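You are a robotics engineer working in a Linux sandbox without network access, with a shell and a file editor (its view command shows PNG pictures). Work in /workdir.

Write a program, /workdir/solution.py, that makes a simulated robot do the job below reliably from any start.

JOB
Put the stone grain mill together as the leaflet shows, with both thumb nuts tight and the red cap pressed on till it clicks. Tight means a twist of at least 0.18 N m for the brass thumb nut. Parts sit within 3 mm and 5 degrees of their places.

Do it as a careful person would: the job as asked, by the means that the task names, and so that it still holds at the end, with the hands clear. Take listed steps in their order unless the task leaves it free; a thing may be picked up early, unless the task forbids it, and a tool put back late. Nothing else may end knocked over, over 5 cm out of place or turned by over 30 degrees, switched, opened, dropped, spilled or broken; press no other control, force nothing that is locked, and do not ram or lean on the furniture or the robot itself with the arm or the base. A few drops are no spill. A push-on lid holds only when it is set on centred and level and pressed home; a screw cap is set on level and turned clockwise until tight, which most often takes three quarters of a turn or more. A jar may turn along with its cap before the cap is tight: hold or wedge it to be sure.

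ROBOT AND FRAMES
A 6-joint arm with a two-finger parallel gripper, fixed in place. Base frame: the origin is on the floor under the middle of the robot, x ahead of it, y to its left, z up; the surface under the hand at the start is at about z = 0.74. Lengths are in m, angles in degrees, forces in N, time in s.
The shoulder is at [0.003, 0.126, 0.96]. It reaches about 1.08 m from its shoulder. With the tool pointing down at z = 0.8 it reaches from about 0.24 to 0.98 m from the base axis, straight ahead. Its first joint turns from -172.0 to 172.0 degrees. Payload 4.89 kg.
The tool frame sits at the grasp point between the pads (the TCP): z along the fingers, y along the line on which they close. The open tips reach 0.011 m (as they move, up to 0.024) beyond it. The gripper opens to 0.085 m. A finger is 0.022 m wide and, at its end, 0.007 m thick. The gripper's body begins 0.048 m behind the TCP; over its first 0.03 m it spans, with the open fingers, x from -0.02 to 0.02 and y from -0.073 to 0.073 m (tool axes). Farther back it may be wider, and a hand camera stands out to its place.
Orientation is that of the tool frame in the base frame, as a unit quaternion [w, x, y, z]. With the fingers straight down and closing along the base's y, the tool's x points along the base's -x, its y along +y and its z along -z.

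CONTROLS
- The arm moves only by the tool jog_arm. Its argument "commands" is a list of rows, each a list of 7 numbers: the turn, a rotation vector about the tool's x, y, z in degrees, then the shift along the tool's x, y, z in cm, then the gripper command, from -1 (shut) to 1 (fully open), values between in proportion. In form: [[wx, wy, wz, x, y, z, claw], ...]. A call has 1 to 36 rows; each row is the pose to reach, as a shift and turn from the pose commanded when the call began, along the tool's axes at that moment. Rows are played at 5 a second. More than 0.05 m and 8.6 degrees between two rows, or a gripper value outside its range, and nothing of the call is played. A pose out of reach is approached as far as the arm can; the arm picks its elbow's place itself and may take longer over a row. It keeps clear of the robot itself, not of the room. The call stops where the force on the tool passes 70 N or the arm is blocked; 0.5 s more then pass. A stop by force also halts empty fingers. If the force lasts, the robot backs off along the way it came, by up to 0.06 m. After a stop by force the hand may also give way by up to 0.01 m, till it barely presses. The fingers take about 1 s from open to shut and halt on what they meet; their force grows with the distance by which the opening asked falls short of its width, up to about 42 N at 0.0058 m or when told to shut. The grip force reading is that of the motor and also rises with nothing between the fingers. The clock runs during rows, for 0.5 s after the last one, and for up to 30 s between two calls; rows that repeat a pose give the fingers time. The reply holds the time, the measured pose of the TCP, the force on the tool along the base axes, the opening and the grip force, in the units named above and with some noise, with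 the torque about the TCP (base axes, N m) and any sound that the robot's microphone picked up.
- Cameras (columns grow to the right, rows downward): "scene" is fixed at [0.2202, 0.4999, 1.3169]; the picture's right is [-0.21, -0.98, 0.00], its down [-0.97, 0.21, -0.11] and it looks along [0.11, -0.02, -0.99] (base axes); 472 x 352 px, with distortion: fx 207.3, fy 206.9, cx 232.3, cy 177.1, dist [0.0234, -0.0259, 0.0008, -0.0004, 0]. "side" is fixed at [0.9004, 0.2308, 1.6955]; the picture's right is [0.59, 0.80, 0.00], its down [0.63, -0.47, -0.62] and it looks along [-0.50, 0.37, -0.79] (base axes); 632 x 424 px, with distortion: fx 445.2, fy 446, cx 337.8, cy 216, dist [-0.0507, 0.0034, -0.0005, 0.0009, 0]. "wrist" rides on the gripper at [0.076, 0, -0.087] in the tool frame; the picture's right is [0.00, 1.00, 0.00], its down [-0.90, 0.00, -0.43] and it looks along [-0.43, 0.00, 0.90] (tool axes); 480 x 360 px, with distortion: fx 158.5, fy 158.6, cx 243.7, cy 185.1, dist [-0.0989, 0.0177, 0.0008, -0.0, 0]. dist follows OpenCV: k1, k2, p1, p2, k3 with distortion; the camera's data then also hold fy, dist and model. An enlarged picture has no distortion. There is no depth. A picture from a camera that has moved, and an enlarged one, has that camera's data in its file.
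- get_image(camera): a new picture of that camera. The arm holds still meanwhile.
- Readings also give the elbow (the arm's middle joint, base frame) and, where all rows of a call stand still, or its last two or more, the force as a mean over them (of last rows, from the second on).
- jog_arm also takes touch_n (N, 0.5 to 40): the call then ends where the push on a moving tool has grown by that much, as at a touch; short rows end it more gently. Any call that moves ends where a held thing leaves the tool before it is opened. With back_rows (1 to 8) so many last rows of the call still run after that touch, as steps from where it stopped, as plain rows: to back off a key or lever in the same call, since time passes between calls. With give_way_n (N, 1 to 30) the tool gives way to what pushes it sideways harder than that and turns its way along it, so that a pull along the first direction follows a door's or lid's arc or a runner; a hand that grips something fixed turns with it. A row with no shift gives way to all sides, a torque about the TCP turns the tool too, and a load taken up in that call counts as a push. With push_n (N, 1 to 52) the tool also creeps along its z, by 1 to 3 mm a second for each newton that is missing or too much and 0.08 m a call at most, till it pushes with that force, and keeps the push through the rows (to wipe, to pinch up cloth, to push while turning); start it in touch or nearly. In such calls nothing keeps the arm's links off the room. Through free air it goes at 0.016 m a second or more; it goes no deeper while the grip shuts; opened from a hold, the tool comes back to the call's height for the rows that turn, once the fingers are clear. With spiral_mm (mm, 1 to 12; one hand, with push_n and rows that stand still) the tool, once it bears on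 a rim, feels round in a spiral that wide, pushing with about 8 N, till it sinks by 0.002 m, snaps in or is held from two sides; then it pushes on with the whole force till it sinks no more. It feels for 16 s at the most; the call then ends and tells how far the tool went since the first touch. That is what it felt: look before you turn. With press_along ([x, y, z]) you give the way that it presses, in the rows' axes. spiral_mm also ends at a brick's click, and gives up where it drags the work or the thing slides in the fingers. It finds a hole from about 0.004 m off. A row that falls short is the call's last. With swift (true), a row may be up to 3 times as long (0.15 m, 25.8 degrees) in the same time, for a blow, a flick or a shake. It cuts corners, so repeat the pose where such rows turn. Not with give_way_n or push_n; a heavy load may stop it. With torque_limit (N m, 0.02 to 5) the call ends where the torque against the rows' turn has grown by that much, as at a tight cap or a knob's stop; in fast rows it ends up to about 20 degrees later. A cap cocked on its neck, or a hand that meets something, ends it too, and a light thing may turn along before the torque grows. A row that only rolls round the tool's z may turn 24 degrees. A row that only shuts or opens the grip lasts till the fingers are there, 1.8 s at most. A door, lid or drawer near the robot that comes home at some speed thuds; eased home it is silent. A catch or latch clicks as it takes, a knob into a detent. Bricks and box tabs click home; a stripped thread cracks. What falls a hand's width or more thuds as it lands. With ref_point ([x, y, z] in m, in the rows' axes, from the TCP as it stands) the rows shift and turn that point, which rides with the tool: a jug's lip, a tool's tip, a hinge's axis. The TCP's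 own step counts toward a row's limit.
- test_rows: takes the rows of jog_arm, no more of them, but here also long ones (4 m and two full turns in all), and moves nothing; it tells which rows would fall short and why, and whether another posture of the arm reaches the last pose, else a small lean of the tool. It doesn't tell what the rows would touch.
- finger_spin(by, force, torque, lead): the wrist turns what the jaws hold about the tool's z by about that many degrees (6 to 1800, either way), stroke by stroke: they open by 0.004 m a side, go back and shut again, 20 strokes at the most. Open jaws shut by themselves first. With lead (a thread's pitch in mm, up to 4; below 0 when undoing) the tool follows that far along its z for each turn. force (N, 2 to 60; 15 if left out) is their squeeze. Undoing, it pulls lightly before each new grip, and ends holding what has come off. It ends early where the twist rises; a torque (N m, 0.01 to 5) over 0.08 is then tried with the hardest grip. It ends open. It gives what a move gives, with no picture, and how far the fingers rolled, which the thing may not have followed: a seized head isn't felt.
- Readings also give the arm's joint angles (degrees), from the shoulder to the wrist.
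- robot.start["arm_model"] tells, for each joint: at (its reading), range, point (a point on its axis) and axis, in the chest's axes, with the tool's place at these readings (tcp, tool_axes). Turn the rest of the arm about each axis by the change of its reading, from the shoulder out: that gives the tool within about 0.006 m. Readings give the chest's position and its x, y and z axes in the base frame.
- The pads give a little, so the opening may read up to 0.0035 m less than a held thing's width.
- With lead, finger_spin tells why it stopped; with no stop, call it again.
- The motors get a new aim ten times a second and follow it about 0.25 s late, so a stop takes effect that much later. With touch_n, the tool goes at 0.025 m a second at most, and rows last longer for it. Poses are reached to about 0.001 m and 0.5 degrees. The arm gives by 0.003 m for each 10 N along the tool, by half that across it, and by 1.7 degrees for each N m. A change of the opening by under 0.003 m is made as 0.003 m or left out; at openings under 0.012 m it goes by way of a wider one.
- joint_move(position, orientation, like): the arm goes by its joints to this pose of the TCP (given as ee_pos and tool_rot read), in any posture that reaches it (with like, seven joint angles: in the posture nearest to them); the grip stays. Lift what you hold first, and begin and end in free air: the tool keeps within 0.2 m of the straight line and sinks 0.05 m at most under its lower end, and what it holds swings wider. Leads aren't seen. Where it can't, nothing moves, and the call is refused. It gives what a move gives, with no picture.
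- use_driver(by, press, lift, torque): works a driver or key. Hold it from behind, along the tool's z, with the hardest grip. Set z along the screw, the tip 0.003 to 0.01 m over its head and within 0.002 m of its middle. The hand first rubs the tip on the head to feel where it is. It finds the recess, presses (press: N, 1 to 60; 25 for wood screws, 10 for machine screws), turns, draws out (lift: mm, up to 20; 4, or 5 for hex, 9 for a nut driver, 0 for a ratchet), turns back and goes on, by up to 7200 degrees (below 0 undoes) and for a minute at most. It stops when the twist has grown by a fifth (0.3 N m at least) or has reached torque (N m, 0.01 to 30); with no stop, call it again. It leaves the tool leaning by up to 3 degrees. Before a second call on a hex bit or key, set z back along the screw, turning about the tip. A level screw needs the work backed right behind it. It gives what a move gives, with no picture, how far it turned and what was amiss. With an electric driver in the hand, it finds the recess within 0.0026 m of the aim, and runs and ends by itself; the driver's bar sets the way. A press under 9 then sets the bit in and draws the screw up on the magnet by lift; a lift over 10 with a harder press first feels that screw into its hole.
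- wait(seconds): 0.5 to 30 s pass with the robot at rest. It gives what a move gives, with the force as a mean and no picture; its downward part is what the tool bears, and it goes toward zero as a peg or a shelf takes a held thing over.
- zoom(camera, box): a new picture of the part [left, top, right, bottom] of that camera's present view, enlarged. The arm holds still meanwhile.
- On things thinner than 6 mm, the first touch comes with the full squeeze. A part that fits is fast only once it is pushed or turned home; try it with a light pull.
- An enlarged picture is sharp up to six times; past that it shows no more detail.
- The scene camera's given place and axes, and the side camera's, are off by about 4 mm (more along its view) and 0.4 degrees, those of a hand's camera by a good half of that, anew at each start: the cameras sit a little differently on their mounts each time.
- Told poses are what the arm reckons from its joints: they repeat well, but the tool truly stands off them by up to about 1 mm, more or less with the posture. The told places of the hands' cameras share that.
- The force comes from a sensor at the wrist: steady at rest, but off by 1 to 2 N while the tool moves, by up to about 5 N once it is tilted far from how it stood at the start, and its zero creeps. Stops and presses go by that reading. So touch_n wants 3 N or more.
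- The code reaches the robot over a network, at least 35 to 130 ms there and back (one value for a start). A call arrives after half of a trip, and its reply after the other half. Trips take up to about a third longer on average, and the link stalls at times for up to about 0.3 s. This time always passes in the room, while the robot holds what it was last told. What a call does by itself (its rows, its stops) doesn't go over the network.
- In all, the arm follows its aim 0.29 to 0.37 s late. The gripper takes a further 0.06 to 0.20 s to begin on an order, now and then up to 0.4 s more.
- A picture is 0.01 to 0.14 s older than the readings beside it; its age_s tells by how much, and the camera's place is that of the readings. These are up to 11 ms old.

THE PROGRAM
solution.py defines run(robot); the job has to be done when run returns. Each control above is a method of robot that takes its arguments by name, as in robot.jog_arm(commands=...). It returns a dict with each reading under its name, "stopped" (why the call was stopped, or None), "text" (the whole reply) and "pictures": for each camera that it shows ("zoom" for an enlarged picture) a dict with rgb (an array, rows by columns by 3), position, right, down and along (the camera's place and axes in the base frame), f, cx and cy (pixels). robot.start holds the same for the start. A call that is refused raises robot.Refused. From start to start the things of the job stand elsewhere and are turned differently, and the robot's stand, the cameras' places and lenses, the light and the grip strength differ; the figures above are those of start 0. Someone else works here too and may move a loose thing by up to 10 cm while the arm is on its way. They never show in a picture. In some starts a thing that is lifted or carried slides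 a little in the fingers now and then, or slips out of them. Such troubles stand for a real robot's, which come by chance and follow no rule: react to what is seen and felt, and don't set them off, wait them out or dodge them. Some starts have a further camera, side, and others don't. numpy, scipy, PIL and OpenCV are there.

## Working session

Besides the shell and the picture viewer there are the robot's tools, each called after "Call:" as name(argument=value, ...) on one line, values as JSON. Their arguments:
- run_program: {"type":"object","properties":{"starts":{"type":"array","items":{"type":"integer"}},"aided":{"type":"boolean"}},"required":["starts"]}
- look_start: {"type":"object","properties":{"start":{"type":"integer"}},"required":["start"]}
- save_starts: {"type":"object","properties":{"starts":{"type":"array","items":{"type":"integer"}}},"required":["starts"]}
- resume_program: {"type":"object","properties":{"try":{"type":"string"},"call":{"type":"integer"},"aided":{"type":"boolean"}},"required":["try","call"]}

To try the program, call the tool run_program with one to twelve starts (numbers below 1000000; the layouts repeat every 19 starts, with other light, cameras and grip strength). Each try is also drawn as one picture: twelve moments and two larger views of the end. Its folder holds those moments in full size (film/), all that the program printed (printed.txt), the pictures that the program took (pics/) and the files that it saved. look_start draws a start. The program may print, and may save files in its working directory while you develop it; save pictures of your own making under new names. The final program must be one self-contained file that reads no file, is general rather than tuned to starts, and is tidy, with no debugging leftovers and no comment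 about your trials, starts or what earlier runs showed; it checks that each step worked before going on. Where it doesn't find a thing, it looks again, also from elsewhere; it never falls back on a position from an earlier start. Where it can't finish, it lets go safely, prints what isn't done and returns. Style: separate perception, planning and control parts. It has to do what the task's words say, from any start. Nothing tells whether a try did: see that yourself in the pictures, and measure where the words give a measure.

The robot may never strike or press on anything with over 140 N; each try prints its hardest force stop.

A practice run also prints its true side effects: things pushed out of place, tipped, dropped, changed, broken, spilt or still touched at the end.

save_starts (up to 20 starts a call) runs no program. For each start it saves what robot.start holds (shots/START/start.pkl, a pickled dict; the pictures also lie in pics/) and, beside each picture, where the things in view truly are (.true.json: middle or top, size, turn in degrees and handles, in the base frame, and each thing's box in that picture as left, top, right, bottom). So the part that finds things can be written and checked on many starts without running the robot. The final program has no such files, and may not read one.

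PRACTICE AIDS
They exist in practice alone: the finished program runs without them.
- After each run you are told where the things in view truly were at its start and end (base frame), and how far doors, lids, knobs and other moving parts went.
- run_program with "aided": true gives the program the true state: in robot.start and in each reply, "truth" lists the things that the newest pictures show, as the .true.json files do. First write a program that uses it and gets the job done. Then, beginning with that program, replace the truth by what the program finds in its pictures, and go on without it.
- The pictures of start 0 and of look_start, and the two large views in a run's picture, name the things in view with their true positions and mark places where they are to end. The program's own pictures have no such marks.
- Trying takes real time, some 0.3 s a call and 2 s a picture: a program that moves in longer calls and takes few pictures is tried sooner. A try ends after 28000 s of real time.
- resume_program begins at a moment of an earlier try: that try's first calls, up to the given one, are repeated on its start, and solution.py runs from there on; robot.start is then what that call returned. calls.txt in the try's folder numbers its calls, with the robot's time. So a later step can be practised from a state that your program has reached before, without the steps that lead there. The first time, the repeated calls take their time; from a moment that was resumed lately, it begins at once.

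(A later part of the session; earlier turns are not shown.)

```bash
cd /workdir; ls; wc -l src/*.py; grep -E "FAIL|!" /tmp/w?.txt | head -30; ls runs | tail -20
```

```text
all_truth.txt
dev
m1.png
m2.png
m3.png
pics
runs
shots
solution.py
src
start0
    10 src/0_head.py
   202 src/a_geometry.py
   210 src/b_shapes.py
   221 src/c_vision.py
   158 src/d_search.py
   319 src/e_scene.py
   114 src/f_kinematics.py
   500 src/g_planner.py
   109 src/h_arm.py
   272 src/i_worker.py
   217 src/j_job.py
  2332 total
/tmp/w1.txt:FAIL 131 root [-320. -600.] stand [-2. 42.] yaw 114 r 717 51s park casing; !no way is found to bring the flour catcher to its place; park casing; !no way is found to bring the flour catcher to its place; park casing; !no way is found to bring the flour catcher to its place; park casing; !no way is found to bring the flour catcher to its place; park casing; !no way is found to bring the flour catcher to its place; park casing; !no way is found to bring the flour catcher to its place; park casing; !no way is found to bring the flour catcher to its place; park casing; !no way is found to bring the flour catcher to its place
/tmp/w2.txt:FAIL 209 root [-420. -500.] stand [-4. 26.] yaw -78 r 671 37s park flour catcher; !no way is found to move the bridge bar
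/tmp/w2.txt:FAIL 215 root [-370. -600.] stand [ -5. -58.] yaw 81 r 653 43s !no way is found to move the bridge bar
026_start70
026_start75
027_start77
027_start78
027_start79
027_start82
027_start83
027_start84
027_start88
027_start89
027_start90
027_start91
027_start92
027_start94
028_start100
028_start110
028_start111
028_start95
028_start97
028_start98
```

```bash
cd /workdir; cat src/0_head.py src/a_geometry.py src/b_shapes.py
```

```text
"""Puts the stone grain mill together, step by step as its leaflet shows."""
from collections import namedtuple
from functools import cached_property, lru_cache

import cv2
import numpy as np
from numpy.linalg import inv, norm
from scipy.ndimage import gaussian_filter1d
from scipy.spatial.transform import Rotation

# ======================================================================================
# Geometry: poses and simple solids
# ======================================================================================

MM = 1e-3
DEGREE = np.pi / 180
UP = np.array([0.0, 0.0, 1.0])
SAME = np.eye(4)


def shift(x=0.0, y=0.0, z=0.0):
    pose = np.eye(4)
    pose[:3, 3] = x, y, z
    return pose


def nudge(step):
    """The pose given by three shifts (m) and a rotation vector (rad)."""
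    pose = shift(*step[:3])
    pose[:3, :3] = cv2.Rodrigues(np.array(step[3:], float))[0]
    return pose


def turn(axis, degrees):
    return nudge(np.eye(6)[3 + "xyz".index(axis)] * degrees * DEGREE)


def about(point, change):
    """A change of pose, made about the given point instead of the origin."""
    return shift(*point) @ change @ shift(*np.negative(point))


def step_between(first, second):
    """Shift (m) and rotation vector (rad) that lead from one pose to another, in the axes of the first."""
    change = inv(first) @ second
    return np.r_[change[:3, 3], Rotation.from_matrix(change[:3, :3]).as_rotvec()]


def straight(first, last, gap, degrees=7.0):
    """Poses on the straight way from one pose to another, without the first."""
    step = step_between(first, last)
    count = int(max(norm(step[:3]) / gap, norm(step[3:]) / (degrees * DEGREE))) + 1
    return [first @ nudge(step * (index + 1) / count) for index in range(count)]


def carry(pose, points):
    """Points, given in the frame of a pose (or of a stack of poses), in the frame outside it."""
    offset = pose[:3, 3] if pose.ndim == 2 else pose[:, None, :3, 3]
    return points @ np.swapaxes(pose[..., :3, :3], -1, -2) + offset


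def components(pose, points):
    """Like carry, but as separate arrays of x, y and z."""
    return (pose[:3, :3] @ points.reshape(-1, 3).T + pose[:3, 3:]).reshape(3, *points.shape[:-1])


def unit(vectors):
    return vectors / np.maximum(norm(vectors, axis=-1, keepdims=True), 1e-12)


def heading(pose):
    return np.arctan2(pose[1, 0], pose[0, 0]) / DEGREE


def angle_between(first, second):
    return np.arccos(np.clip(unit(first) @ unit(second), -1, 1)) / DEGREE


def spaced(first, last, gap):
    """Evenly spread values from first to last, no further apart than the gap."""
    return np.linspace(first, last, int(np.ceil(norm(np.subtract(last, first)) / gap - 1e-9)) + 1)


def grid(*axes):
    return np.stack(np.meshgrid(*axes), -1).reshape(-1, len(axes))


def within_slab(starts, rays, low, high):
    """From where to where (0 to 1) each ray lies between two bounds."""
    rays = np.where(np.abs(rays) < 1e-9, 1e-9, rays)
    first, second = (low - starts) / rays, (high - starts) / rays
    return np.maximum(np.minimum(first, second), 0), np.minimum(np.maximum(first, second), 1)


class Block:
    """A box, given by its spans along x, y and z in mm."""

    def __init__(self, x, y, z, at=SAME, paint=None):
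        spans = np.array([x, y, z], float) * MM
        self.at, self.paint = at @ shift(*spans.mean(axis=1)), paint
        self.back = inv(self.at)
        self.half = np.ptp(spans, axis=1) / 2

    def distance(self, points):
        over = np.abs(components(self.back, points)) - self.half[:, None]
        return norm(np.maximum(over, 0), axis=0) + np.minimum(over.max(axis=0), 0)

    def crosses(self, starts, ends, slack):
        """Which segments go deeper into the box than the slack."""
        starts, ends = carry(self.back, starts), carry(self.back, ends)
        enter, leave = within_slab(starts, ends - starts, slack - self.half, self.half - slack)
        return np.maximum.reduce(list(enter.T)) < np.minimum.reduce(list(leave.T))

    def skin(self, gap):
        points = grid(*[spaced(-half, half, gap) for half in self.half])
        return carry(self.at, points[(np.abs(points) > self.half - 1e-9).any(axis=1)])


class Round:
    """A rod, tube or funnel along z, in mm; a radius is one value or a pair for the lower and upper end."""

    def __init__(self, z, outer, inner=0.0, at=SAME, paint=None):
        self.z = np.array(z, float) * MM
        self.outer = np.broadcast_to(outer, 2) * MM
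        self.inner = np.broadcast_to(inner, 2) * MM
        self.at, self.back, self.paint = at, inv(at), paint
        self.flare = np.diff(self.outer)[0] / np.diff(self.z)[0]

    def distance(self, points):
        x, y, height = components(self.back, points)
        radius = np.sqrt(x * x + y * y)
        across = radius - np.interp(height, self.z, self.outer)
        if self.inner.any():
            across = np.maximum(across, np.interp(height, self.z, self.inner) - radius)
        across /= np.hypot(1, self.flare)
        along = np.maximum(self.z[0] - height, height - self.z[1])
        return norm(np.maximum([across, along], 0), axis=0) + np.minimum(np.maximum(across, along), 0)

    def crosses(self, starts, ends, slack):
        """Which segments go deeper into the wall than the slack."""
        starts = carry(self.back, starts)
        rays = carry(self.back, ends) - starts
        enter, leave = within_slab(starts[:, 2], rays[:, 2], self.z[0] + slack, self.z[1] - slack)

        def beyond(share, radii):
            x, y, z = (starts + share[:, None] * rays).T
            return np.hypot(x, y) - np.interp(z, self.z, radii)

        speed = np.hypot(rays[:, 0], rays[:, 1]) + 1e-9
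        nearest = -np.sum(starts[:, :2] * rays[:, :2], axis=1) / speed ** 2
        slope = np.clip(self.flare * rays[:, 2] / speed, -0.999999, 0.999999)
        deepest = nearest + beyond(nearest, (0, 0)) * slope / np.sqrt(1 - slope ** 2) / speed
        hits = (enter < leave) & (beyond(np.clip(deepest, enter, leave), self.outer) < -slack)
        if self.inner.any():
            hits &= np.maximum(beyond(enter, self.inner), beyond(leave, self.inner)) > slack
        return hits

    def skin(self, gap):
        corners = np.c_[np.r_[self.inner[0], self.outer, self.inner[::-1]], self.z[[0, 0, 1, 1, 0]]]
        sides = zip(corners, corners[1:] if self.inner.any() else corners[1:4])
        rings = []
        for radius, height in np.vstack([spaced(first, last, gap)[:-1] for first, last in sides]):
            angles = spaced(0, 2 * np.pi, min(gap / (radius + 1e-9), np.pi / 4))[:-1]
            rings.append(np.c_[radius * np.cos(angles), radius * np.sin(angles), np.full(len(angles), height)])
        return carry(self.at, np.vstack(rings))


def strut(first, last, width, thick):
    """A block between two points (mm) that lie in the y-z plane or, with the same y, in the x-z plane."""
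    along = np.subtract(last, first, dtype=float)
    across = np.array([1.0, 0, 0] if along[1] else [0, 1.0, 0])
    at = shift(*np.multiply(first, MM))
    at[:3, :3] = np.c_[across, np.cross(unit(along), across), unit(along)]
    return Block((-width / 2, width / 2), (-thick / 2, thick / 2), (0, norm(along)), at)


class Body:
    """Solids that move as one."""

    def __init__(self, solids):
        self.solids = solids
        corners = np.vstack([solid.skin(1.0) for solid in solids])
        self.low, self.high = corners.min(axis=0), corners.max(axis=0)
        self.middle = (self.low + self.high) / 2
        self.radius = norm(corners - self.middle, axis=1).max()

    @lru_cache(maxsize=200)
    def skin(self, gap):
        points = np.vstack([solid.skin(gap) for solid in self.solids])
        return points[self.distance(points) > -0.5 * MM]

    def distance(self, points, matters=0.03, pose=SAME):
        """Distance to the body at a pose, negative inside; beyond `matters` only a lower bound."""
        local = components(inv(pose), points).reshape(3, -1)
        result = norm(np.maximum(np.maximum(self.low[:, None] - local, local - self.high[:, None]), 0), axis=0)
        near = result < matters
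        if near.any():
            close = local[:, near].T
            result[near] = np.min([solid.distance(close) for solid in self.solids], axis=0)
        return result.reshape(points.shape[:-1])

    def hides(self, points, eye):
        """Which of the points the body hides from the eye."""
        rays = unit(eye - points)
        near = norm(np.cross(self.middle - points, rays), axis=1) < self.radius
        hidden = np.zeros(len(points), bool)
        if near.any():
            starts, ends = points[near] + 1.2 * MM * rays[near], eye - 25 * MM * rays[near]
            hidden[near] = np.any([solid.crosses(starts, ends, 0.2 * MM) for solid in self.solids], axis=0)
        return hidden


# ======================================================================================
# Shapes, in mm: the hand, the workplace, and the mill's parts as they stand when fitted
# ======================================================================================

OPEN = 85 * MM
PAD_HALF_WIDTH = 11 * MM
CAMERA_IN_HAND = np.array([76, 0, -87]) * MM
LENS = shift(*CAMERA_IN_HAND) @ turn("y", -25.5)


def tip_reach(width):
    """How far the fingertips reach beyond the TCP at an opening; they swing on links."""
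    return np.sqrt((57.5 * MM) ** 2 - (width / 2 - 5.7 * MM) ** 2) - 33 * MM


@lru_cache(maxsize=60)
def _hand(width):
    gap, tip = width / 2, tip_reach(width * MM) / MM
    solids = []
    for side in (1, -1):
        joint, knuckle = (0, side * (gap + 25.5), tip - 51), (0, side * (55 + width / 7.5), -66)
        solids += [Block((-11, 11), (side * gap, side * (gap + 7.5)), (tip - 37.5, tip)),
                   Block((-8, 8), (side * gap, side * (gap + 14)), (tip - 37.5, tip - 7)),
                   strut((0, side * (gap + 8), tip - 33), joint, 17, 13),
                   strut((0, side * (gap + 7.5), tip - 40), (0, side * 13, -80), 39, 12),
                   strut(joint, knuckle, 27, 14), strut(knuckle, (0, side * 30, -84), 27, 16)]
    return Body(solids + [Block((-20, 20), (-40, 40), (-100, -55)), Round((-100, -78), (38, 26)),
                          Round((-200, -100), 40), Block((-46, -20), (-15, 15), (-125, -80)),
                          strut((37, 0, -122), (72, 0, -104), 14, 12), Block((-13, 13), (-13, 13), (-26, -1), LENS)])


def hand_body(width):
    """The gripper and its camera in the tool frame, at an opening."""
    return _hand(int(np.clip(round(width / MM), 0, 85)))


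def circle(radius, z, x=0.0, y=0.0, arc=(0, 360), at=SAME):
    """Points and tangents along a round edge."""
    count = int(np.clip((arc[1] - arc[0]) * DEGREE * radius / 1.5, 20, 90))
    angles = np.linspace(*arc, count, endpoint=False) * DEGREE
    cos, sin, zero = np.cos(angles), np.sin(angles), np.zeros(count)
    points = carry(at, np.c_[x + radius * cos, y + radius * sin, z + zero] * MM)
    return points, np.c_[-sin, cos, zero] @ at[:3, :3].T


def line(first, last, at=SAME):
    """Points and tangents along a straight edge."""
    first, last = carry(at, np.array([first, last]) * MM)
    count = int(np.clip(norm(last - first) / (1.5 * MM), 6, 30))
    shares = (np.arange(count)[:, None] + 1) / (count + 1)
    return first + shares * (last - first), np.tile(unit(last - first), (count, 1))


def rectangle(x, y, z, corner=0.0, at=SAME):
    """The four straight edges of a rectangle, short of its rounded corners."""
    return ([line((x[0] + corner, side, z), (x[1] - corner, side, z), at) for side in y] +
            [line((side, y[0] + corner, z), (side, y[1] - corner, z), at) for side in x])


def square(half, z):
    return rectangle((-half, half), (-half, half), z)


def lying(height, roll=90):
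    """The rest of a part that is rolled over, its origin that high above the ground."""
    return shift(z=height * MM) @ turn("x", roll)


class Model:
    """A shape: its solids, the edges that show in pictures, and the round solids whose flanks show.

    It looks the same after a turn by `period` degrees about its z (0: after any turn) and, if it is `reversible`,
    upside down. `rests` are the poses in which it may stand or lie; the edges of its `underside` show only from below.
    """

    def __init__(self, name, solids, edges, flanks=(), period=360, rests=(SAME,), underside=(), reversible=False):
        self.name, self.body, self.edges, self.underside = name, Body(solids), edges, underside
        self.flanks, self.period, self.rests = [solids[index] for index in flanks], period, rests
        self.height, self.reversible = self.body.high[2], reversible
        self.flip = about(self.body.middle, turn("x", 180))

    @cached_property
    def dabs(self):
        """(paint, points) pairs that cover the painted solids."""
        return [(solid.paint, solid.skin(self.body.radius / 9)) for solid in self.body.solids if solid.paint]

    def edges_from(self, eye):
        """All edge points and tangents as they lie for an eye at the given place."""
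        edges = [*self.edges, *(self.underside if eye[2] < 0 else ())]
        for solid in self.flanks:
            x, y, z = carry(solid.back, eye)
            cosine = (solid.outer[0] + solid.flare * (z - solid.z[0])) / (np.hypot(x, y) + 1e-9)
            for side in (-1, 1) if abs(cosine) < 0.7 else ():
                angle = np.arctan2(y, x) + side * np.arccos(cosine)
                ends = np.c_[solid.outer * np.cos(angle), solid.outer * np.sin(angle), solid.z]
                edges.append(line(*ends / MM, solid.at))
        return np.vstack([edge[0] for edge in edges]), np.vstack([edge[1] for edge in edges])

    def turned(self, pose, step=10):
        """All poses in which the shape lies just as in the given one."""
        return [pose @ way_up @ turn("z", angle) for way_up in ((SAME, self.flip) if self.reversible else (SAME,))
                for angle in range(0, 360, self.period or step)]


def turned_part(name, z, outer, inner, bevel, paint, neck=0):
    """A tube with bevelled ends, which may stand on a narrower neck."""
    foot, top = z
    solids = [Round((foot, top - bevel), outer, inner, paint=paint),
              Round((top - bevel, top), (outer, outer - bevel), (inner, inner + bevel), paint=paint)]
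    edges = [circle(outer - bevel, top), circle(outer, top - bevel), circle(inner + bevel, top),
             circle(inner, top - bevel), circle(outer, foot + bevel)]
    underside, rests = [circle(outer - bevel, foot), circle(inner + bevel, 0)], [SAME, lying(outer)]
    if neck:
        solids.append(Round((0, foot), neck, inner, paint=paint))
        edges.append(circle(neck, bevel))
        underside += [circle(neck - bevel, 0), circle(neck, foot)]
        rests.append(lying(top, 180))
    return Model(name, solids, edges, range(0, len(solids), 2), 0, rests, underside, reversible=not neck)


TABLE_HEIGHT = 0.74
POSTS = (68, -68)
PLATE, SHOULDER, POST_TOP = 61, 121, 198
KNOB_AXIS = shift(z=18.5 * MM) @ turn("x", 90)
CRANK_KNOB = shift(89 * MM)
SHEET = turn("x", 60)

BOARD = Model("board", [Block((-419, 419), (-169, 169), (-12, -2), paint="board")],
              rectangle((-419, 419), (-169, 169), 0), period=180)
LEAFLET = Model("leaflet",
                [Block((-210, 210), (0, 297), (-4, 0), SHEET, "paper"), Block((-210, 210), (0, 195), (-4, 0))],
                rectangle((-210, 210), (0, 297), 0, at=SHEET))
# The table top, and the space beside and behind the board that is left to other things.
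TABLE = Model("table", [Block((-900, 900), (-200, 460), (-60, -13)), Block((-900, 900), (450, 500), (0, 900)),
                        Block((-900, -500), (-200, 460), (-11, 110)), Block((520, 900), (-200, 460), (-11, 70)),
                        Block((-900, -280), (240, 460), (-11, 110))], [])
CORRIDOR = Model("way of the flour catcher", [Block((-65, 65), (-200, -70), (0, 100))], [])
HOLDER = Model("holder", [Block((-27, 163), (-28, 28), (0, 20), paint="beech")],
               [*rectangle((-27, 163), (-28, 28), 20, 3), circle(7.8, 20), circle(12, 20, 56.2)])
STAND = Model(
    "stand",
    [*[Round(z, radius, at=shift(x * MM)) for x in POSTS
       for z, radius in (((PLATE, SHOULDER), 8.9), ((SHOULDER, POST_TOP - 1), 4))],
     Block((-85, 85), (-70, 70), (46, PLATE), paint="beech"), Block((-85, 85), (-70, 70), (0, 6.4)),
     Block((-83, -35.1), (-68.2, 68.2), (0, 46)), Block((35.1, 83), (-68.2, 68.2), (0, 46)),
     Block((-36, 36), (19, 68.2), (0, 46)), Round((PLATE, PLATE + 3.5), 53.9, 50.3),
     Block((-10, 10), (30.5, 36), (PLATE, PLATE + 4)), Block((-10, 10), (-36, -30.5), (PLATE, PLATE + 4))],
    [*rectangle((-85, 85), (-70, 70), PLATE, 6), circle(10.3, PLATE), circle(53.9, PLATE), circle(50.3, PLATE),
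     circle(3.9, PLATE, 22, -31.55), circle(3.9, PLATE, -22, -31.55),
     *[circle(radius, z, x) for x in POSTS for radius, z in ((8.9, SHOULDER), (3, POST_TOP))],
     *[line((x, -68.2, 6.4), (x, -68.2, 46)) for x in (35.1, -35.1)],
     *[line((-35, -70, z), (35, -70, z)) for z in (6.4, 46)]],
    flanks=range(4))
DRAWER = Model(
    "flour catcher",
    [Round((53.6, 62), 9.2, at=KNOB_AXIS, paint="brass"), Round((43, 53.6), 5, at=KNOB_AXIS),
     Block((-33.7, 33.7), (-43.2, 43.2), (0, 3), paint="beech"),
     *[Block((side * 30.3, side * 33.7), (-43.2, 43.2), (0, 36)) for side in (1, -1)],
     *[Block((-33.7, 33.7), (side * 39.8, side * 43.2), (0, 36)) for side in (1, -1)]],
    [*rectangle((-33.7, 33.7), (-43.2, 43.2), 36, 3), *rectangle((-30.3, 30.3), (-39.8, 39.8), 36, 1),
     *rectangle((-33.7, 33.7), (-43.2, 43.2), 0, 3), circle(9.2, 53.6, at=KNOB_AXIS), circle(9.2, 61.4, at=KNOB_AXIS)],
    flanks=(0, 1))
BUSH = turned_part("bronze bush", (14, 26), 14, 7.2, 1, "bronze", neck=9.9)
BED = Model(
    "bed stone",
    [Round((0, 20), 29.8, 14.6, paint="stone"), *[Round((0, 20), 5.8, at=turn("z", angle) @ shift(30 * MM))
                                                  for side in (0, 180) for angle in range(side - 48, side + 49, 12)]],
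    [circle(14.6, 20), *[edge for z in (0, 20) for side in (1, -1) for edge in
                         (circle(35.8, z, arc=(side * 90 + 36, side * 90 + 144)),
                          line((-19, side * 29.8, z), (19, side * 29.8, z)))]],
    period=180)
SPINDLE = Model(
    "spindle",
    [Round((159, 167), 3.5), Round((0, 26), 7), Block((-4.9, 4.9), (-4.9, 4.9), (26, 159), paint="mirror")],
    [circle(2.7, 168), circle(3.5, 167.2), *square(4, 159), *square(4.9, 158), *square(4.9, 27.6),
     circle(6, 27), circle(7, 26), circle(7, 1),
     *[line((x, y, z), (x, y, z + 64)) for x in (4.85, -4.85) for y in (4.85, -4.85) for z in (29, 93)]],
    flanks=(0, 1), period=90, rests=(SAME, lying(7, 91), lying(7, 70), lying(62, 110)))
RING = turned_part("white ring", (0, 9), 12.5, 7.5, 0.85, "white")
RUNNER = Model("runner stone", [Round((0, 18), 35.8, 5.2, paint="stone"), Round((18, 32.3), 14.4, 5.2, paint="steel")],
               [circle(35.8, 18), circle(35.8, 0), circle(14.4, 32.3), *square(5.15, 32.3),
                circle(3.8, 18, 19.4), circle(3.8, 18, -19.4)], flanks=(0, 1), period=180)
CASING = Model("casing", [Round((0, 58), 49, 40.5, paint="beech")],
               [circle(48.9, 56.4), circle(40.3, 56.6), circle(48.9, 1.5)],
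               flanks=(0,), period=0, rests=(SAME, lying(49)), underside=[circle(40.3, 1.4)], reversible=True)
HOPPER = Model("hopper",
               [Round((35, 52.3), 49, 48, paint="copper"), Round((9, 35), (22, 49), (21, 48), paint="copper"),
                Round((6, 8.5), 48.9, 21), Round((0, 6), 40, 38)],
               [circle(49.05, 51.8), circle(48.3, 36.3), circle(49.05, 31.6), circle(49.1, 9), circle(20.7, 7)],
               flanks=(0,), period=0, rests=(SAME, lying(49)))
SLEEVE = turned_part("sleeve", (0, 50), 8.9, 4.4, 0.8, "black")
BRIDGE = Model("bridge bar", [Block((-83, 83), (-14, 14), (0, 12), paint="walnut")],
               [*rectangle((-83, 83), (-14, 14), 11.5, 4), *rectangle((-83, 83), (-14, 14), 0.5, 4),
                *[circle(4.75, 11.6, x) for x in POSTS], circle(8.5, 11.6)], period=180)
NUT = turned_part("thumb nut", (4, 15), 13.8, 4.2, 0.85, "brass", neck=10)
CRANK = Model(
    "crank",
    [Round((0, 28), 11.4, 5.2, paint="black"), Round((27, 34), (7, 12.6), at=CRANK_KNOB),
     Round((34, 62), 12.6, at=CRANK_KNOB, paint="beech"), Round((62, 69.5), (12.6, 7), at=CRANK_KNOB, paint="beech"),
     Block((9, 99.4), (-7.85, 7.85), (21.2, 26.9), paint="black")],
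    [circle(11.4, 0), circle(11.4, 27.8, arc=(40, 320)), *square(5.2, 27.8), *square(5.2, 0),
     circle(7, 69.4, 89), circle(12.6, 62, 89),
     *[line((13, y, z), (97, y, z)) for y in (7.85, -7.85) for z in (21.2, 26.9)],
     *[line((99.4, -6, z), (99.4, 6, z)) for z in (21.2, 26.9)]],
    flanks=range(4), rests=(SAME, lying(11.1, 87.4), lying(11.1, -87.4)))
CAP = Model("red cap", [Round((0, 13), 12, paint="red"), Round((13, 15.1), (12, 10), paint="red")],
            [circle(12, 13), circle(10, 15.1), circle(12, 0.8)], flanks=(0,), period=0,
            rests=(SAME, lying(12), lying(15, 180)), underside=[circle(11.2, 0), circle(3.8, 0)])
```

```bash
cd /workdir; cat src/c_vision.py src/d_search.py
```

```text
# ======================================================================================
# Perception: fitting a shape's edges to pictures
# ======================================================================================

class Camera:
    """What all views share: the camera's true place relative to its told place, and the colour of the board."""

    SPREAD = np.array([3 * MM] * 3 + [0.3 * DEGREE] * 3)

    def __init__(self):
        self.correction = SAME
        self.board_colour = np.array([165.0, 140.0, 105.0])


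def tint(colours):
    """Brightness, redness and yellowness, as logarithms."""
    return (np.log(colours + 8) @ np.array([[1 / 3, 1, 0], [1 / 3, -1, 1], [1 / 3, 0, -1]])).astype(np.float32)


def camera_pose(picture):
    pose = shift(*picture["position"])
    pose[:3, :3] = Rotation.from_matrix(np.c_[picture["right"], picture["down"], picture["along"]]).as_matrix()
    return pose


class View:
    """One undistorted picture, the place it was taken from, and the (body, pose) pairs that the arm held before it."""

    def __init__(self, picture, camera, blockers=()):
        self.told, self.camera, self.blockers = camera_pose(picture), camera, list(blockers)
        self.lens = np.array([[picture["f"], 0, picture["cx"]],
                              [0, picture.get("fy", picture["f"]), picture["cy"]], [0, 0, 1]])
        self.rgb = picture["rgb"].astype(np.float32)

    @property
    def pose(self):
        return self.told @ self.camera.correction

    @property
    def eye(self):
        return self.pose[:3, 3]

    @cached_property
    def slopes(self):
        """The picture's structure tensor (xx, xy, yy), as contrast per pixel."""
        smooth = cv2.GaussianBlur(self.rgb, (0, 0), 0.9)
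        level = cv2.GaussianBlur(self.rgb.mean(axis=2), (0, 0), 2.5)[..., None] + 25
        dx, dy = (cv2.Sobel(smooth, cv2.CV_32F, *order, scale=1 / 8) / level for order in ((1, 0), (0, 1)))
        return np.dstack([(dx * dx).sum(axis=2), (dx * dy).sum(axis=2), (dy * dy).sum(axis=2)])

    @cached_property
    def _tints(self):
        return tint(cv2.GaussianBlur(self.rgb, (0, 0), 1.2))

    def tints(self, pixels=None):
        """The tints of the picture, or of some pixels in it, relative to the board's."""
        return (self._tints if pixels is None else self.sample(pixels, self._tints)) - tint(self.camera.board_colour)

    def pixels(self, points, pose=None):
        local = carry(inv(self.pose if pose is None else pose), points) @ self.lens.T
        return local[..., :2] / np.maximum(local[..., 2:], 1e-3)

    def scale(self, point):
        """Pixels to the metre at a point."""
        return self.lens[0, 0] / max(carry(inv(self.pose), point)[2], 0.02)

    def sample(self, pixels, image=None):
        flat = pixels.reshape(len(pixels), -1, 2).astype(np.float32)
        values = cv2.remap(self.rgb if image is None else image, flat, None, cv2.INTER_LINEAR,
                           borderMode=cv2.BORDER_REPLICATE)
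        return values.reshape(*pixels.shape[:-1], -1)

    def shows(self, points, blockers=()):
        """Which points are in the picture and not hidden."""
        pixels = self.pixels(points)
        shown = ((pixels >= 3) & (pixels < np.array(self.rgb.shape[1::-1]) - 4)).all(axis=-1)
        for body, pose in [*blockers, *self.blockers]:
            if shown.any():
                back = inv(pose)
                shown[shown] = ~body.hides(carry(back, points[shown]), carry(back, self.eye))
        return shown


def edge_likeness(tensor, normal):
    """From 0 to 1: how plainly a structure tensor shows an edge with the given normal."""
    x, y = normal[..., 0], normal[..., 1]
    across = tensor[..., 0] * x * x + 2 * tensor[..., 1] * x * y + tensor[..., 2] * y * y
    contrast = np.sqrt(np.maximum(across - 3 * (tensor[..., 0] + tensor[..., 2] - across), 0))
    return contrast / (contrast + 0.05)


class Sighting:
    """The edge points of a model that one view should show, and where it does show them."""

    def __init__(self, view, model, pose, others=()):
        points, tangents = model.edges_from(carry(inv(pose), view.eye))
        shown = view.shows(carry(pose, points), [(model.body, pose), *others])
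        self.view, self.points, self.tangents = view, points[shown], tangents[shown]
        self.found = self.normals = self.weights = None
        self.scale = view.scale(carry(pose, self.points.mean(axis=0) if shown.any() else model.body.middle))

    def __len__(self):
        return len(self.points)

    def expected(self, pose):
        pixels = self.view.pixels(carry(pose, self.points))
        along = unit(self.view.pixels(carry(pose, self.points + 0.1 * MM * self.tangents)) - pixels)
        return pixels, np.c_[-along[:, 1], along[:, 0]]

    def slide(self, pose, reach):
        """Match the outline as a whole, moved about the picture by up to `reach` metres."""
        pixels, normals = self.expected(pose)
        span = reach * self.scale
        moves = grid(*[spaced(-span, span, max(1.0, span / 24))] * 2)
        some = slice(None, None, len(self) // 250 + 1)
        tensors = self.view.sample(pixels[some, None] + moves, self.view.slopes)
        scores = edge_likeness(tensors, normals[some, None]).mean(axis=0)
        best = moves[np.argmax(scores * (1 - 0.15 * np.sum(moves ** 2, axis=1) / span ** 2))]
        self.found, self.normals, self.weights = pixels + best, normals, np.ones(len(self))

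    def seek(self, pose, span):
        """Match each point with the plainest edge within about `span` pixels across it."""
        pixels, normals = self.expected(pose)
        across = np.arange(-np.ceil(span) - 4, np.ceil(span) + 4.1, 0.5)
        width = np.clip(0.5 * MM * self.scale, 1, 3)
        along = np.linspace(-width, width, 5)[:, None, None] * np.c_[normals[:, 1], -normals[:, 0]]
        lines = pixels[:, None] + across[:, None] * normals[:, None]
        profiles = np.mean([self.view.sample(lines + offset[:, None]) for offset in along], axis=0)
        contrast = norm(gaussian_filter1d(profiles, 1.6, axis=1, order=1), axis=2) * 2
        contrast /= profiles.mean(axis=(1, 2))[:, None] + 25
        peaks = (contrast >= np.roll(contrast, 1, 1)) & (contrast > np.roll(contrast, -1, 1))
        peaks &= np.abs(across) < span + 1.5
        best = np.argmax(peaks * np.sqrt(contrast) * np.exp(-0.5 * (across / span) ** 2), axis=1)
        rows = np.arange(len(self))
        left, middle, right = (contrast[rows, np.clip(best + k, 0, len(across) - 1)] for k in (-1, 0, 1))
        offsets = across[best] + 0.25 * (right - left) / np.maximum(2 * middle - left - right, 1e-9)
        self.weights = peaks[rows, best] * middle ** 2 / (middle ** 2 + 0.04 ** 2)
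        self.found, self.normals = pixels + np.where(self.weights > 0, offsets, 0)[:, None] * normals, normals

    def misses(self, pose, seen_from=None):
        return np.sum((self.view.pixels(carry(pose, self.points), seen_from) - self.found) * self.normals, axis=1)

    def apart(self, first, second):
        """How far apart, in metres, the outlines of two poses lie in the picture."""
        pixels, normals = self.expected(first)
        return np.sqrt(np.mean(np.sum((self.expected(second)[0] - pixels) * normals, axis=1) ** 2)) / self.scale

    def common_errors(self):
        """How the misses change with errors that the whole outline shares: two small shifts and a swelling."""
        offsets = self.found - self.found.mean(axis=0)
        swelling = np.sum(offsets * self.normals, axis=1) / norm(offsets, axis=1).mean()
        return np.vstack([0.08 * self.normals.T, 0.15 * swelling]) * MM * self.scale

    def support(self, pose):
        """For each point, from 0 to 1: how well the picture bears it out."""
        pixels, normals = self.expected(pose)
        across = np.array([-1, -0.5, 0, 0.5, 1])[:, None] * max(0.7, 0.3 * MM * self.scale)
        tensors = self.view.sample(pixels[:, None] + across * normals[:, None], self.view.slopes)
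        return edge_likeness(tensors, normals[:, None]).max(axis=1)


def leeway(x, y, z, roll, pitch, yaw):
    """How far a pose may be off: three shifts in mm and three turns in degrees."""
    return np.array([x * MM, y * MM, z * MM, roll * DEGREE, pitch * DEGREE, yaw * DEGREE]) + 1e-7


def adjust(sightings, pose, belief, spread, pivot, tolerance, camera):
    """Weighted least squares for a pose, and for the camera's correction if a camera is given."""
    probes = [nudge(step) for step in np.eye(6) * 1e-5]
    spread = np.r_[spread, camera.SPREAD] if camera else spread
    for _ in range(3):
        frame = pose @ pivot
        strayed = step_between(belief @ pivot, frame)
        if camera:
            strayed = np.r_[strayed, step_between(SAME, camera.correction)]
        matrix, vector = np.diag(spread ** -2.0), -strayed / spread ** 2
        for sighting in sightings:
            misses = sighting.misses(pose)
            moved = [sighting.misses(frame @ probe @ inv(pivot)) for probe in probes]
            if camera:
                moved += [sighting.misses(pose, sighting.view.pose @ probe) for probe in probes]
            slopes, common = (np.array(moved) - misses) / 1e-5, sighting.common_errors()
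            weights = sighting.weights / (1 + (misses / tolerance) ** 2) ** 2 * min(1, 60 / len(sighting)) / 0.5 ** 2
            shared = np.linalg.solve((common * weights) @ common.T + np.eye(3), common * weights)
            gains = slopes * weights - (slopes * weights) @ common.T @ shared
            matrix += gains @ slopes.T
            vector -= gains @ misses
        step = np.linalg.solve(matrix, vector)
        pose = frame @ nudge(step[:6]) @ inv(pivot)
        if camera:
            camera.correction = camera.correction @ nudge(step[6:])
    return pose


def fit(model, pose, views, spread, reach=0.0, pivot=SAME, others=(), camera=None, belief=None):
    """The pose near the given one that best explains the views, and its support from 0 to 1.

    The pose strays from the belief (by default the given pose) by about `spread`, in the frame `pivot` of the model.
    The outline is first sought within `reach` metres. `others` are (body, pose) pairs that may hide it.
    The support is NaN where the views show too little of the model.
    """
    belief = pose if belief is None else belief

    def sight():
        return [seen for seen in (Sighting(view, model, pose, others) for view in views) if len(seen) >= 12]

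    if reach:
        sightings = sight()
        for sighting in sightings:
            sighting.slide(pose, reach)
        pose = adjust(sightings, pose, belief, spread, pivot, 50.0, camera)
    sightings = sight()
    if not sightings:
        return pose, np.nan
    for span in (4.0, 3.0, 2.0, 1.5, 1.5):
        for sighting in sightings:
            sighting.seek(pose, span)
        pose = adjust(sightings, pose, belief, spread, pivot, span, camera)
    return pose, float(np.concatenate([sighting.support(pose) for sighting in sightings]).mean())


# ======================================================================================
# Perception: searching pictures for shapes that rest on level ground
# ======================================================================================

# Middle and spread of brightness, redness and yellowness, as in View.tints.
PAINTS = {
    "beech": ((-0.2, 0.12, 0.15), (0.25, 0.055, 0.08)),
    "black": ((-0.88, -0.06, -0.17), (0.25, 0.06, 0.08)),
    "board": ((0.0, 0.0, 0.0), (0.25, 0.05, 0.06)),
    "brass": ((-0.4, 0.12, 0.49), (0.35, 0.09, 0.13)),
    "bronze": ((-0.5, 0.2, 0.31), (0.35, 0.07, 0.11)),
    "copper": ((-0.85, 0.46, 0.1), (0.3, 0.16, 0.1)),
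    "mirror": ((-0.3, 0.05, 0.0), (0.4, 0.1, 0.13)),
    "paper": ((0.05, -0.09, -0.17), (0.25, 0.05, 0.04)),
    "red": ((-0.55, 0.69, -0.08), (0.25, 0.16, 0.07)),
    "steel": ((0.0, -0.1, -0.19), (0.35, 0.06, 0.07)),
    "stone": ((-0.03, -0.09, -0.17), (0.25, 0.04, 0.045)),
    "walnut": ((-0.75, 0.19, 0.02), (0.2, 0.07, 0.08)),
    "white": ((0.28, -0.11, -0.17), (0.14, 0.04, 0.04)),
}


def paint_likeness(tints, paint):
    middle, spread = np.array(PAINTS[paint], np.float32)
    return 1 / (1 + (np.sum(((tints - middle) / spread) ** 2, axis=-1) / 6) ** 2)


def paint_support(model, pose, views, others=()):
    """From 0 to 1: how well the views show the model's paints where the pose puts them."""
    likeness = [np.zeros(1)]
    for paint, points in model.dabs:
        points = carry(pose, points)
        for view in views:
            shown = points[view.shows(points, [(model.body, pose), *others])]
            if len(shown):
                likeness.append(paint_likeness(view.tints(view.pixels(shown)), paint))
    return np.concatenate(likeness).mean()


@lru_cache(maxsize=None)
def outline_from_above(model, rest):
    """Points and directions of the edges that show from above when a model lies in one of its rests."""
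    pose = model.rests[rest]
    points, tangents = model.edges_from(carry(inv(pose), 10 * UP))
    eyes = carry(inv(pose), np.array([[1, 0, 3], [0, 1, 3], [-1, 0, 3], [0, -1, 3]]))
    tangents = tangents @ pose[:3, :3].T
    shown = (np.sum([model.body.hides(points, eye) for eye in eyes], axis=0) <= 1) & (np.abs(tangents[:, 2]) < 0.9)
    some = np.flatnonzero(shown)[::shown.sum() // 100 + 1]
    return carry(pose, points[some]), np.arctan2(tangents[some, 1], tangents[some, 0])


@lru_cache(maxsize=None)
def paints_from_above(model, rest):
    """(paint, point) pairs on the faces that show from above when a model lies in one of its rests."""
    pose, dabs = model.rests[rest], []
    up = pose[2, :3]
    for solid in model.body.solids:
        if solid.paint in PAINTS:
            points = solid.skin(max(1.5 * MM, model.body.radius / 30))
            points = points[~model.body.hides(points, 10 * up) & (solid.distance(points + MM * up) > 0.5 * MM)]
            for aside in np.vstack([pose[:2, :3], -pose[:2, :3]]) * 1.2 * MM:
                points = points[solid.crosses(points + aside + 0.01 * up, points + aside - 0.01 * up, 0)]
            some = np.random.default_rng(0).permutation(carry(pose, points))[:20]
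            dabs += [(solid.paint, point) for point in some]
    return dabs


class Evidence:
    """Maps, over one view, of edges that run in given level directions and of paints."""

    DIRECTIONS = 8

    def __init__(self, view, blur):
        self.view, self.maps, self.blur = view, {}, blur
        rows, columns = view.rgb.shape[:2]
        self.pixels = grid(np.arange(columns), np.arange(rows)).reshape(rows, columns, 2).astype(np.float32)
        coarse = self.pixels[3::6, 3::6]
        rays = np.dstack([coarse, np.ones(coarse.shape[:2])]).reshape(-1, 3) @ inv(view.lens).T
        clear = view.shows(carry(view.pose, 0.25 * rays)).reshape(coarse.shape[:2]).astype(np.float32)
        self.maps["seen"] = cv2.resize(cv2.erode(clear, np.ones((3, 3))), (columns, rows))
        self.tints = view.tints()

    def __getitem__(self, key):
        if key not in self.maps:
            likeness = paint_likeness(self.tints, key) if key in PAINTS else self._edges(key)
            self.maps[key] = likeness.astype(np.float32) * self.maps["seen"]
        return self.maps[key]

    def _edges(self, direction):
        angle = direction * np.pi / self.DIRECTIONS
        vanishing = self.view.lens @ self.view.pose[:3, :3].T @ [np.cos(angle), np.sin(angle), 0]
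        along = unit(vanishing[:2] - self.pixels * vanishing[2])
        likeness = edge_likeness(self.view.slopes, along[..., ::-1] * [-1, 1])
        return cv2.dilate(likeness.astype(np.float32), np.ones((self.blur, self.blur)))


class Mosaic:
    """The evidence of several views, laid over each other on level grids above a patch of ground."""

    def __init__(self, views, low, high, ground, cell=2 * MM):
        self.low, self.ground, self.cell, self.layers = np.array(low), ground, cell, {}
        self.size = np.ceil((np.array(high) - low) / cell).astype(int)
        blurs = [cell * view.lens[0, 0] / (view.eye[2] - ground) for view in views]
        self.evidence = [Evidence(view, 2 * max(1, round(blur / 2)) + 1) for view, blur in zip(views, blurs)]

    def _total(self, key, level):
        corner = shift(*self.low, self.ground + 2 * self.cell * level)
        total = np.zeros(self.size[::-1], np.float32)
        for evidence in self.evidence:
            onto = evidence.view.lens @ (inv(evidence.view.pose) @ corner)[:3, [0, 1, 3]] * [self.cell, self.cell, 1]
            total += cv2.warpPerspective(evidence[key], onto, tuple(self.size), flags=cv2.WARP_INVERSE_MAP | 1)
        return total

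    def _layer(self, key, height):
        level = round(height / (2 * self.cell))
        if ("seen", level) not in self.layers:
            self.layers["seen", level] = self._total("seen", level) + 0.3
        if (key, level) not in self.layers:
            self.layers[key, level] = (self._total(key, level) + 0.05) / self.layers["seen", level]
        return self.layers[key, level]

    def _mean(self, keys, points):
        """For each cell, the mean evidence at the points as they lie around it."""
        total = np.zeros(self.size[::-1], np.float32)
        for key, point in zip(keys, points):
            x, y = np.clip(np.round(point[:2] / self.cell).astype(int), 1 - self.size, self.size - 1)
            total[max(-y, 0):self.size[1] - max(y, 0), max(-x, 0):self.size[0] - max(x, 0)] += \
                self._layer(key, point[2])[max(y, 0):self.size[1] + min(y, 0), max(x, 0):self.size[0] + min(x, 0)]
        return total / len(points) if len(points) else total + 1

    def likely_poses(self, model, rest, count, yaws=None, lift=0.0):
        """The poses in which a model in one of its rests, `lift` above the ground, agrees best with the evidence."""
        points, angles = outline_from_above(model, rest)
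        dabs = paints_from_above(model, rest)
        middle = points.mean(axis=0) * [1, 1, 0]
        period = model.period if np.allclose(np.abs(model.rests[rest][2, 2]), 1) else 360
        gap = min(1.8 * self.cell / norm((points - middle)[:, :2], axis=1).max() / DEGREE, 10)
        peaks = []
        for yaw in spaced(*(yaws or (0, period)), gap):
            pose = turn("z", yaw) @ shift(*lift * UP - middle)
            directions = np.round((angles / np.pi + yaw / 180) * Evidence.DIRECTIONS).astype(int) % Evidence.DIRECTIONS
            scores = self._mean(directions, carry(pose, points))
            scores *= self._mean([paint for paint, _ in dabs], [carry(pose, point) for _, point in dabs]) + 0.1
            for _ in range(count):
                _, score, _, cell = cv2.minMaxLoc(scores)
                cv2.circle(scores, cell, 5, 0, -1)
                peaks.append((score, shift(*self.low + self.cell * np.array(cell), self.ground) @ pose))
        poses = []
        for _, pose in sorted(peaks, key=lambda peak: -peak[0]):
            placed = carry(pose, points)
            twins = [other @ turn("z", angle) for other in poses for angle in range(0, 360, period or 360)]
            if all(norm(placed - carry(twin, points), axis=1).mean() > 6 * self.cell for twin in twins):
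                poses.append(pose)
                if len(poses) == count:
                    break
        return [pose @ model.rests[rest] for pose in poses]
```

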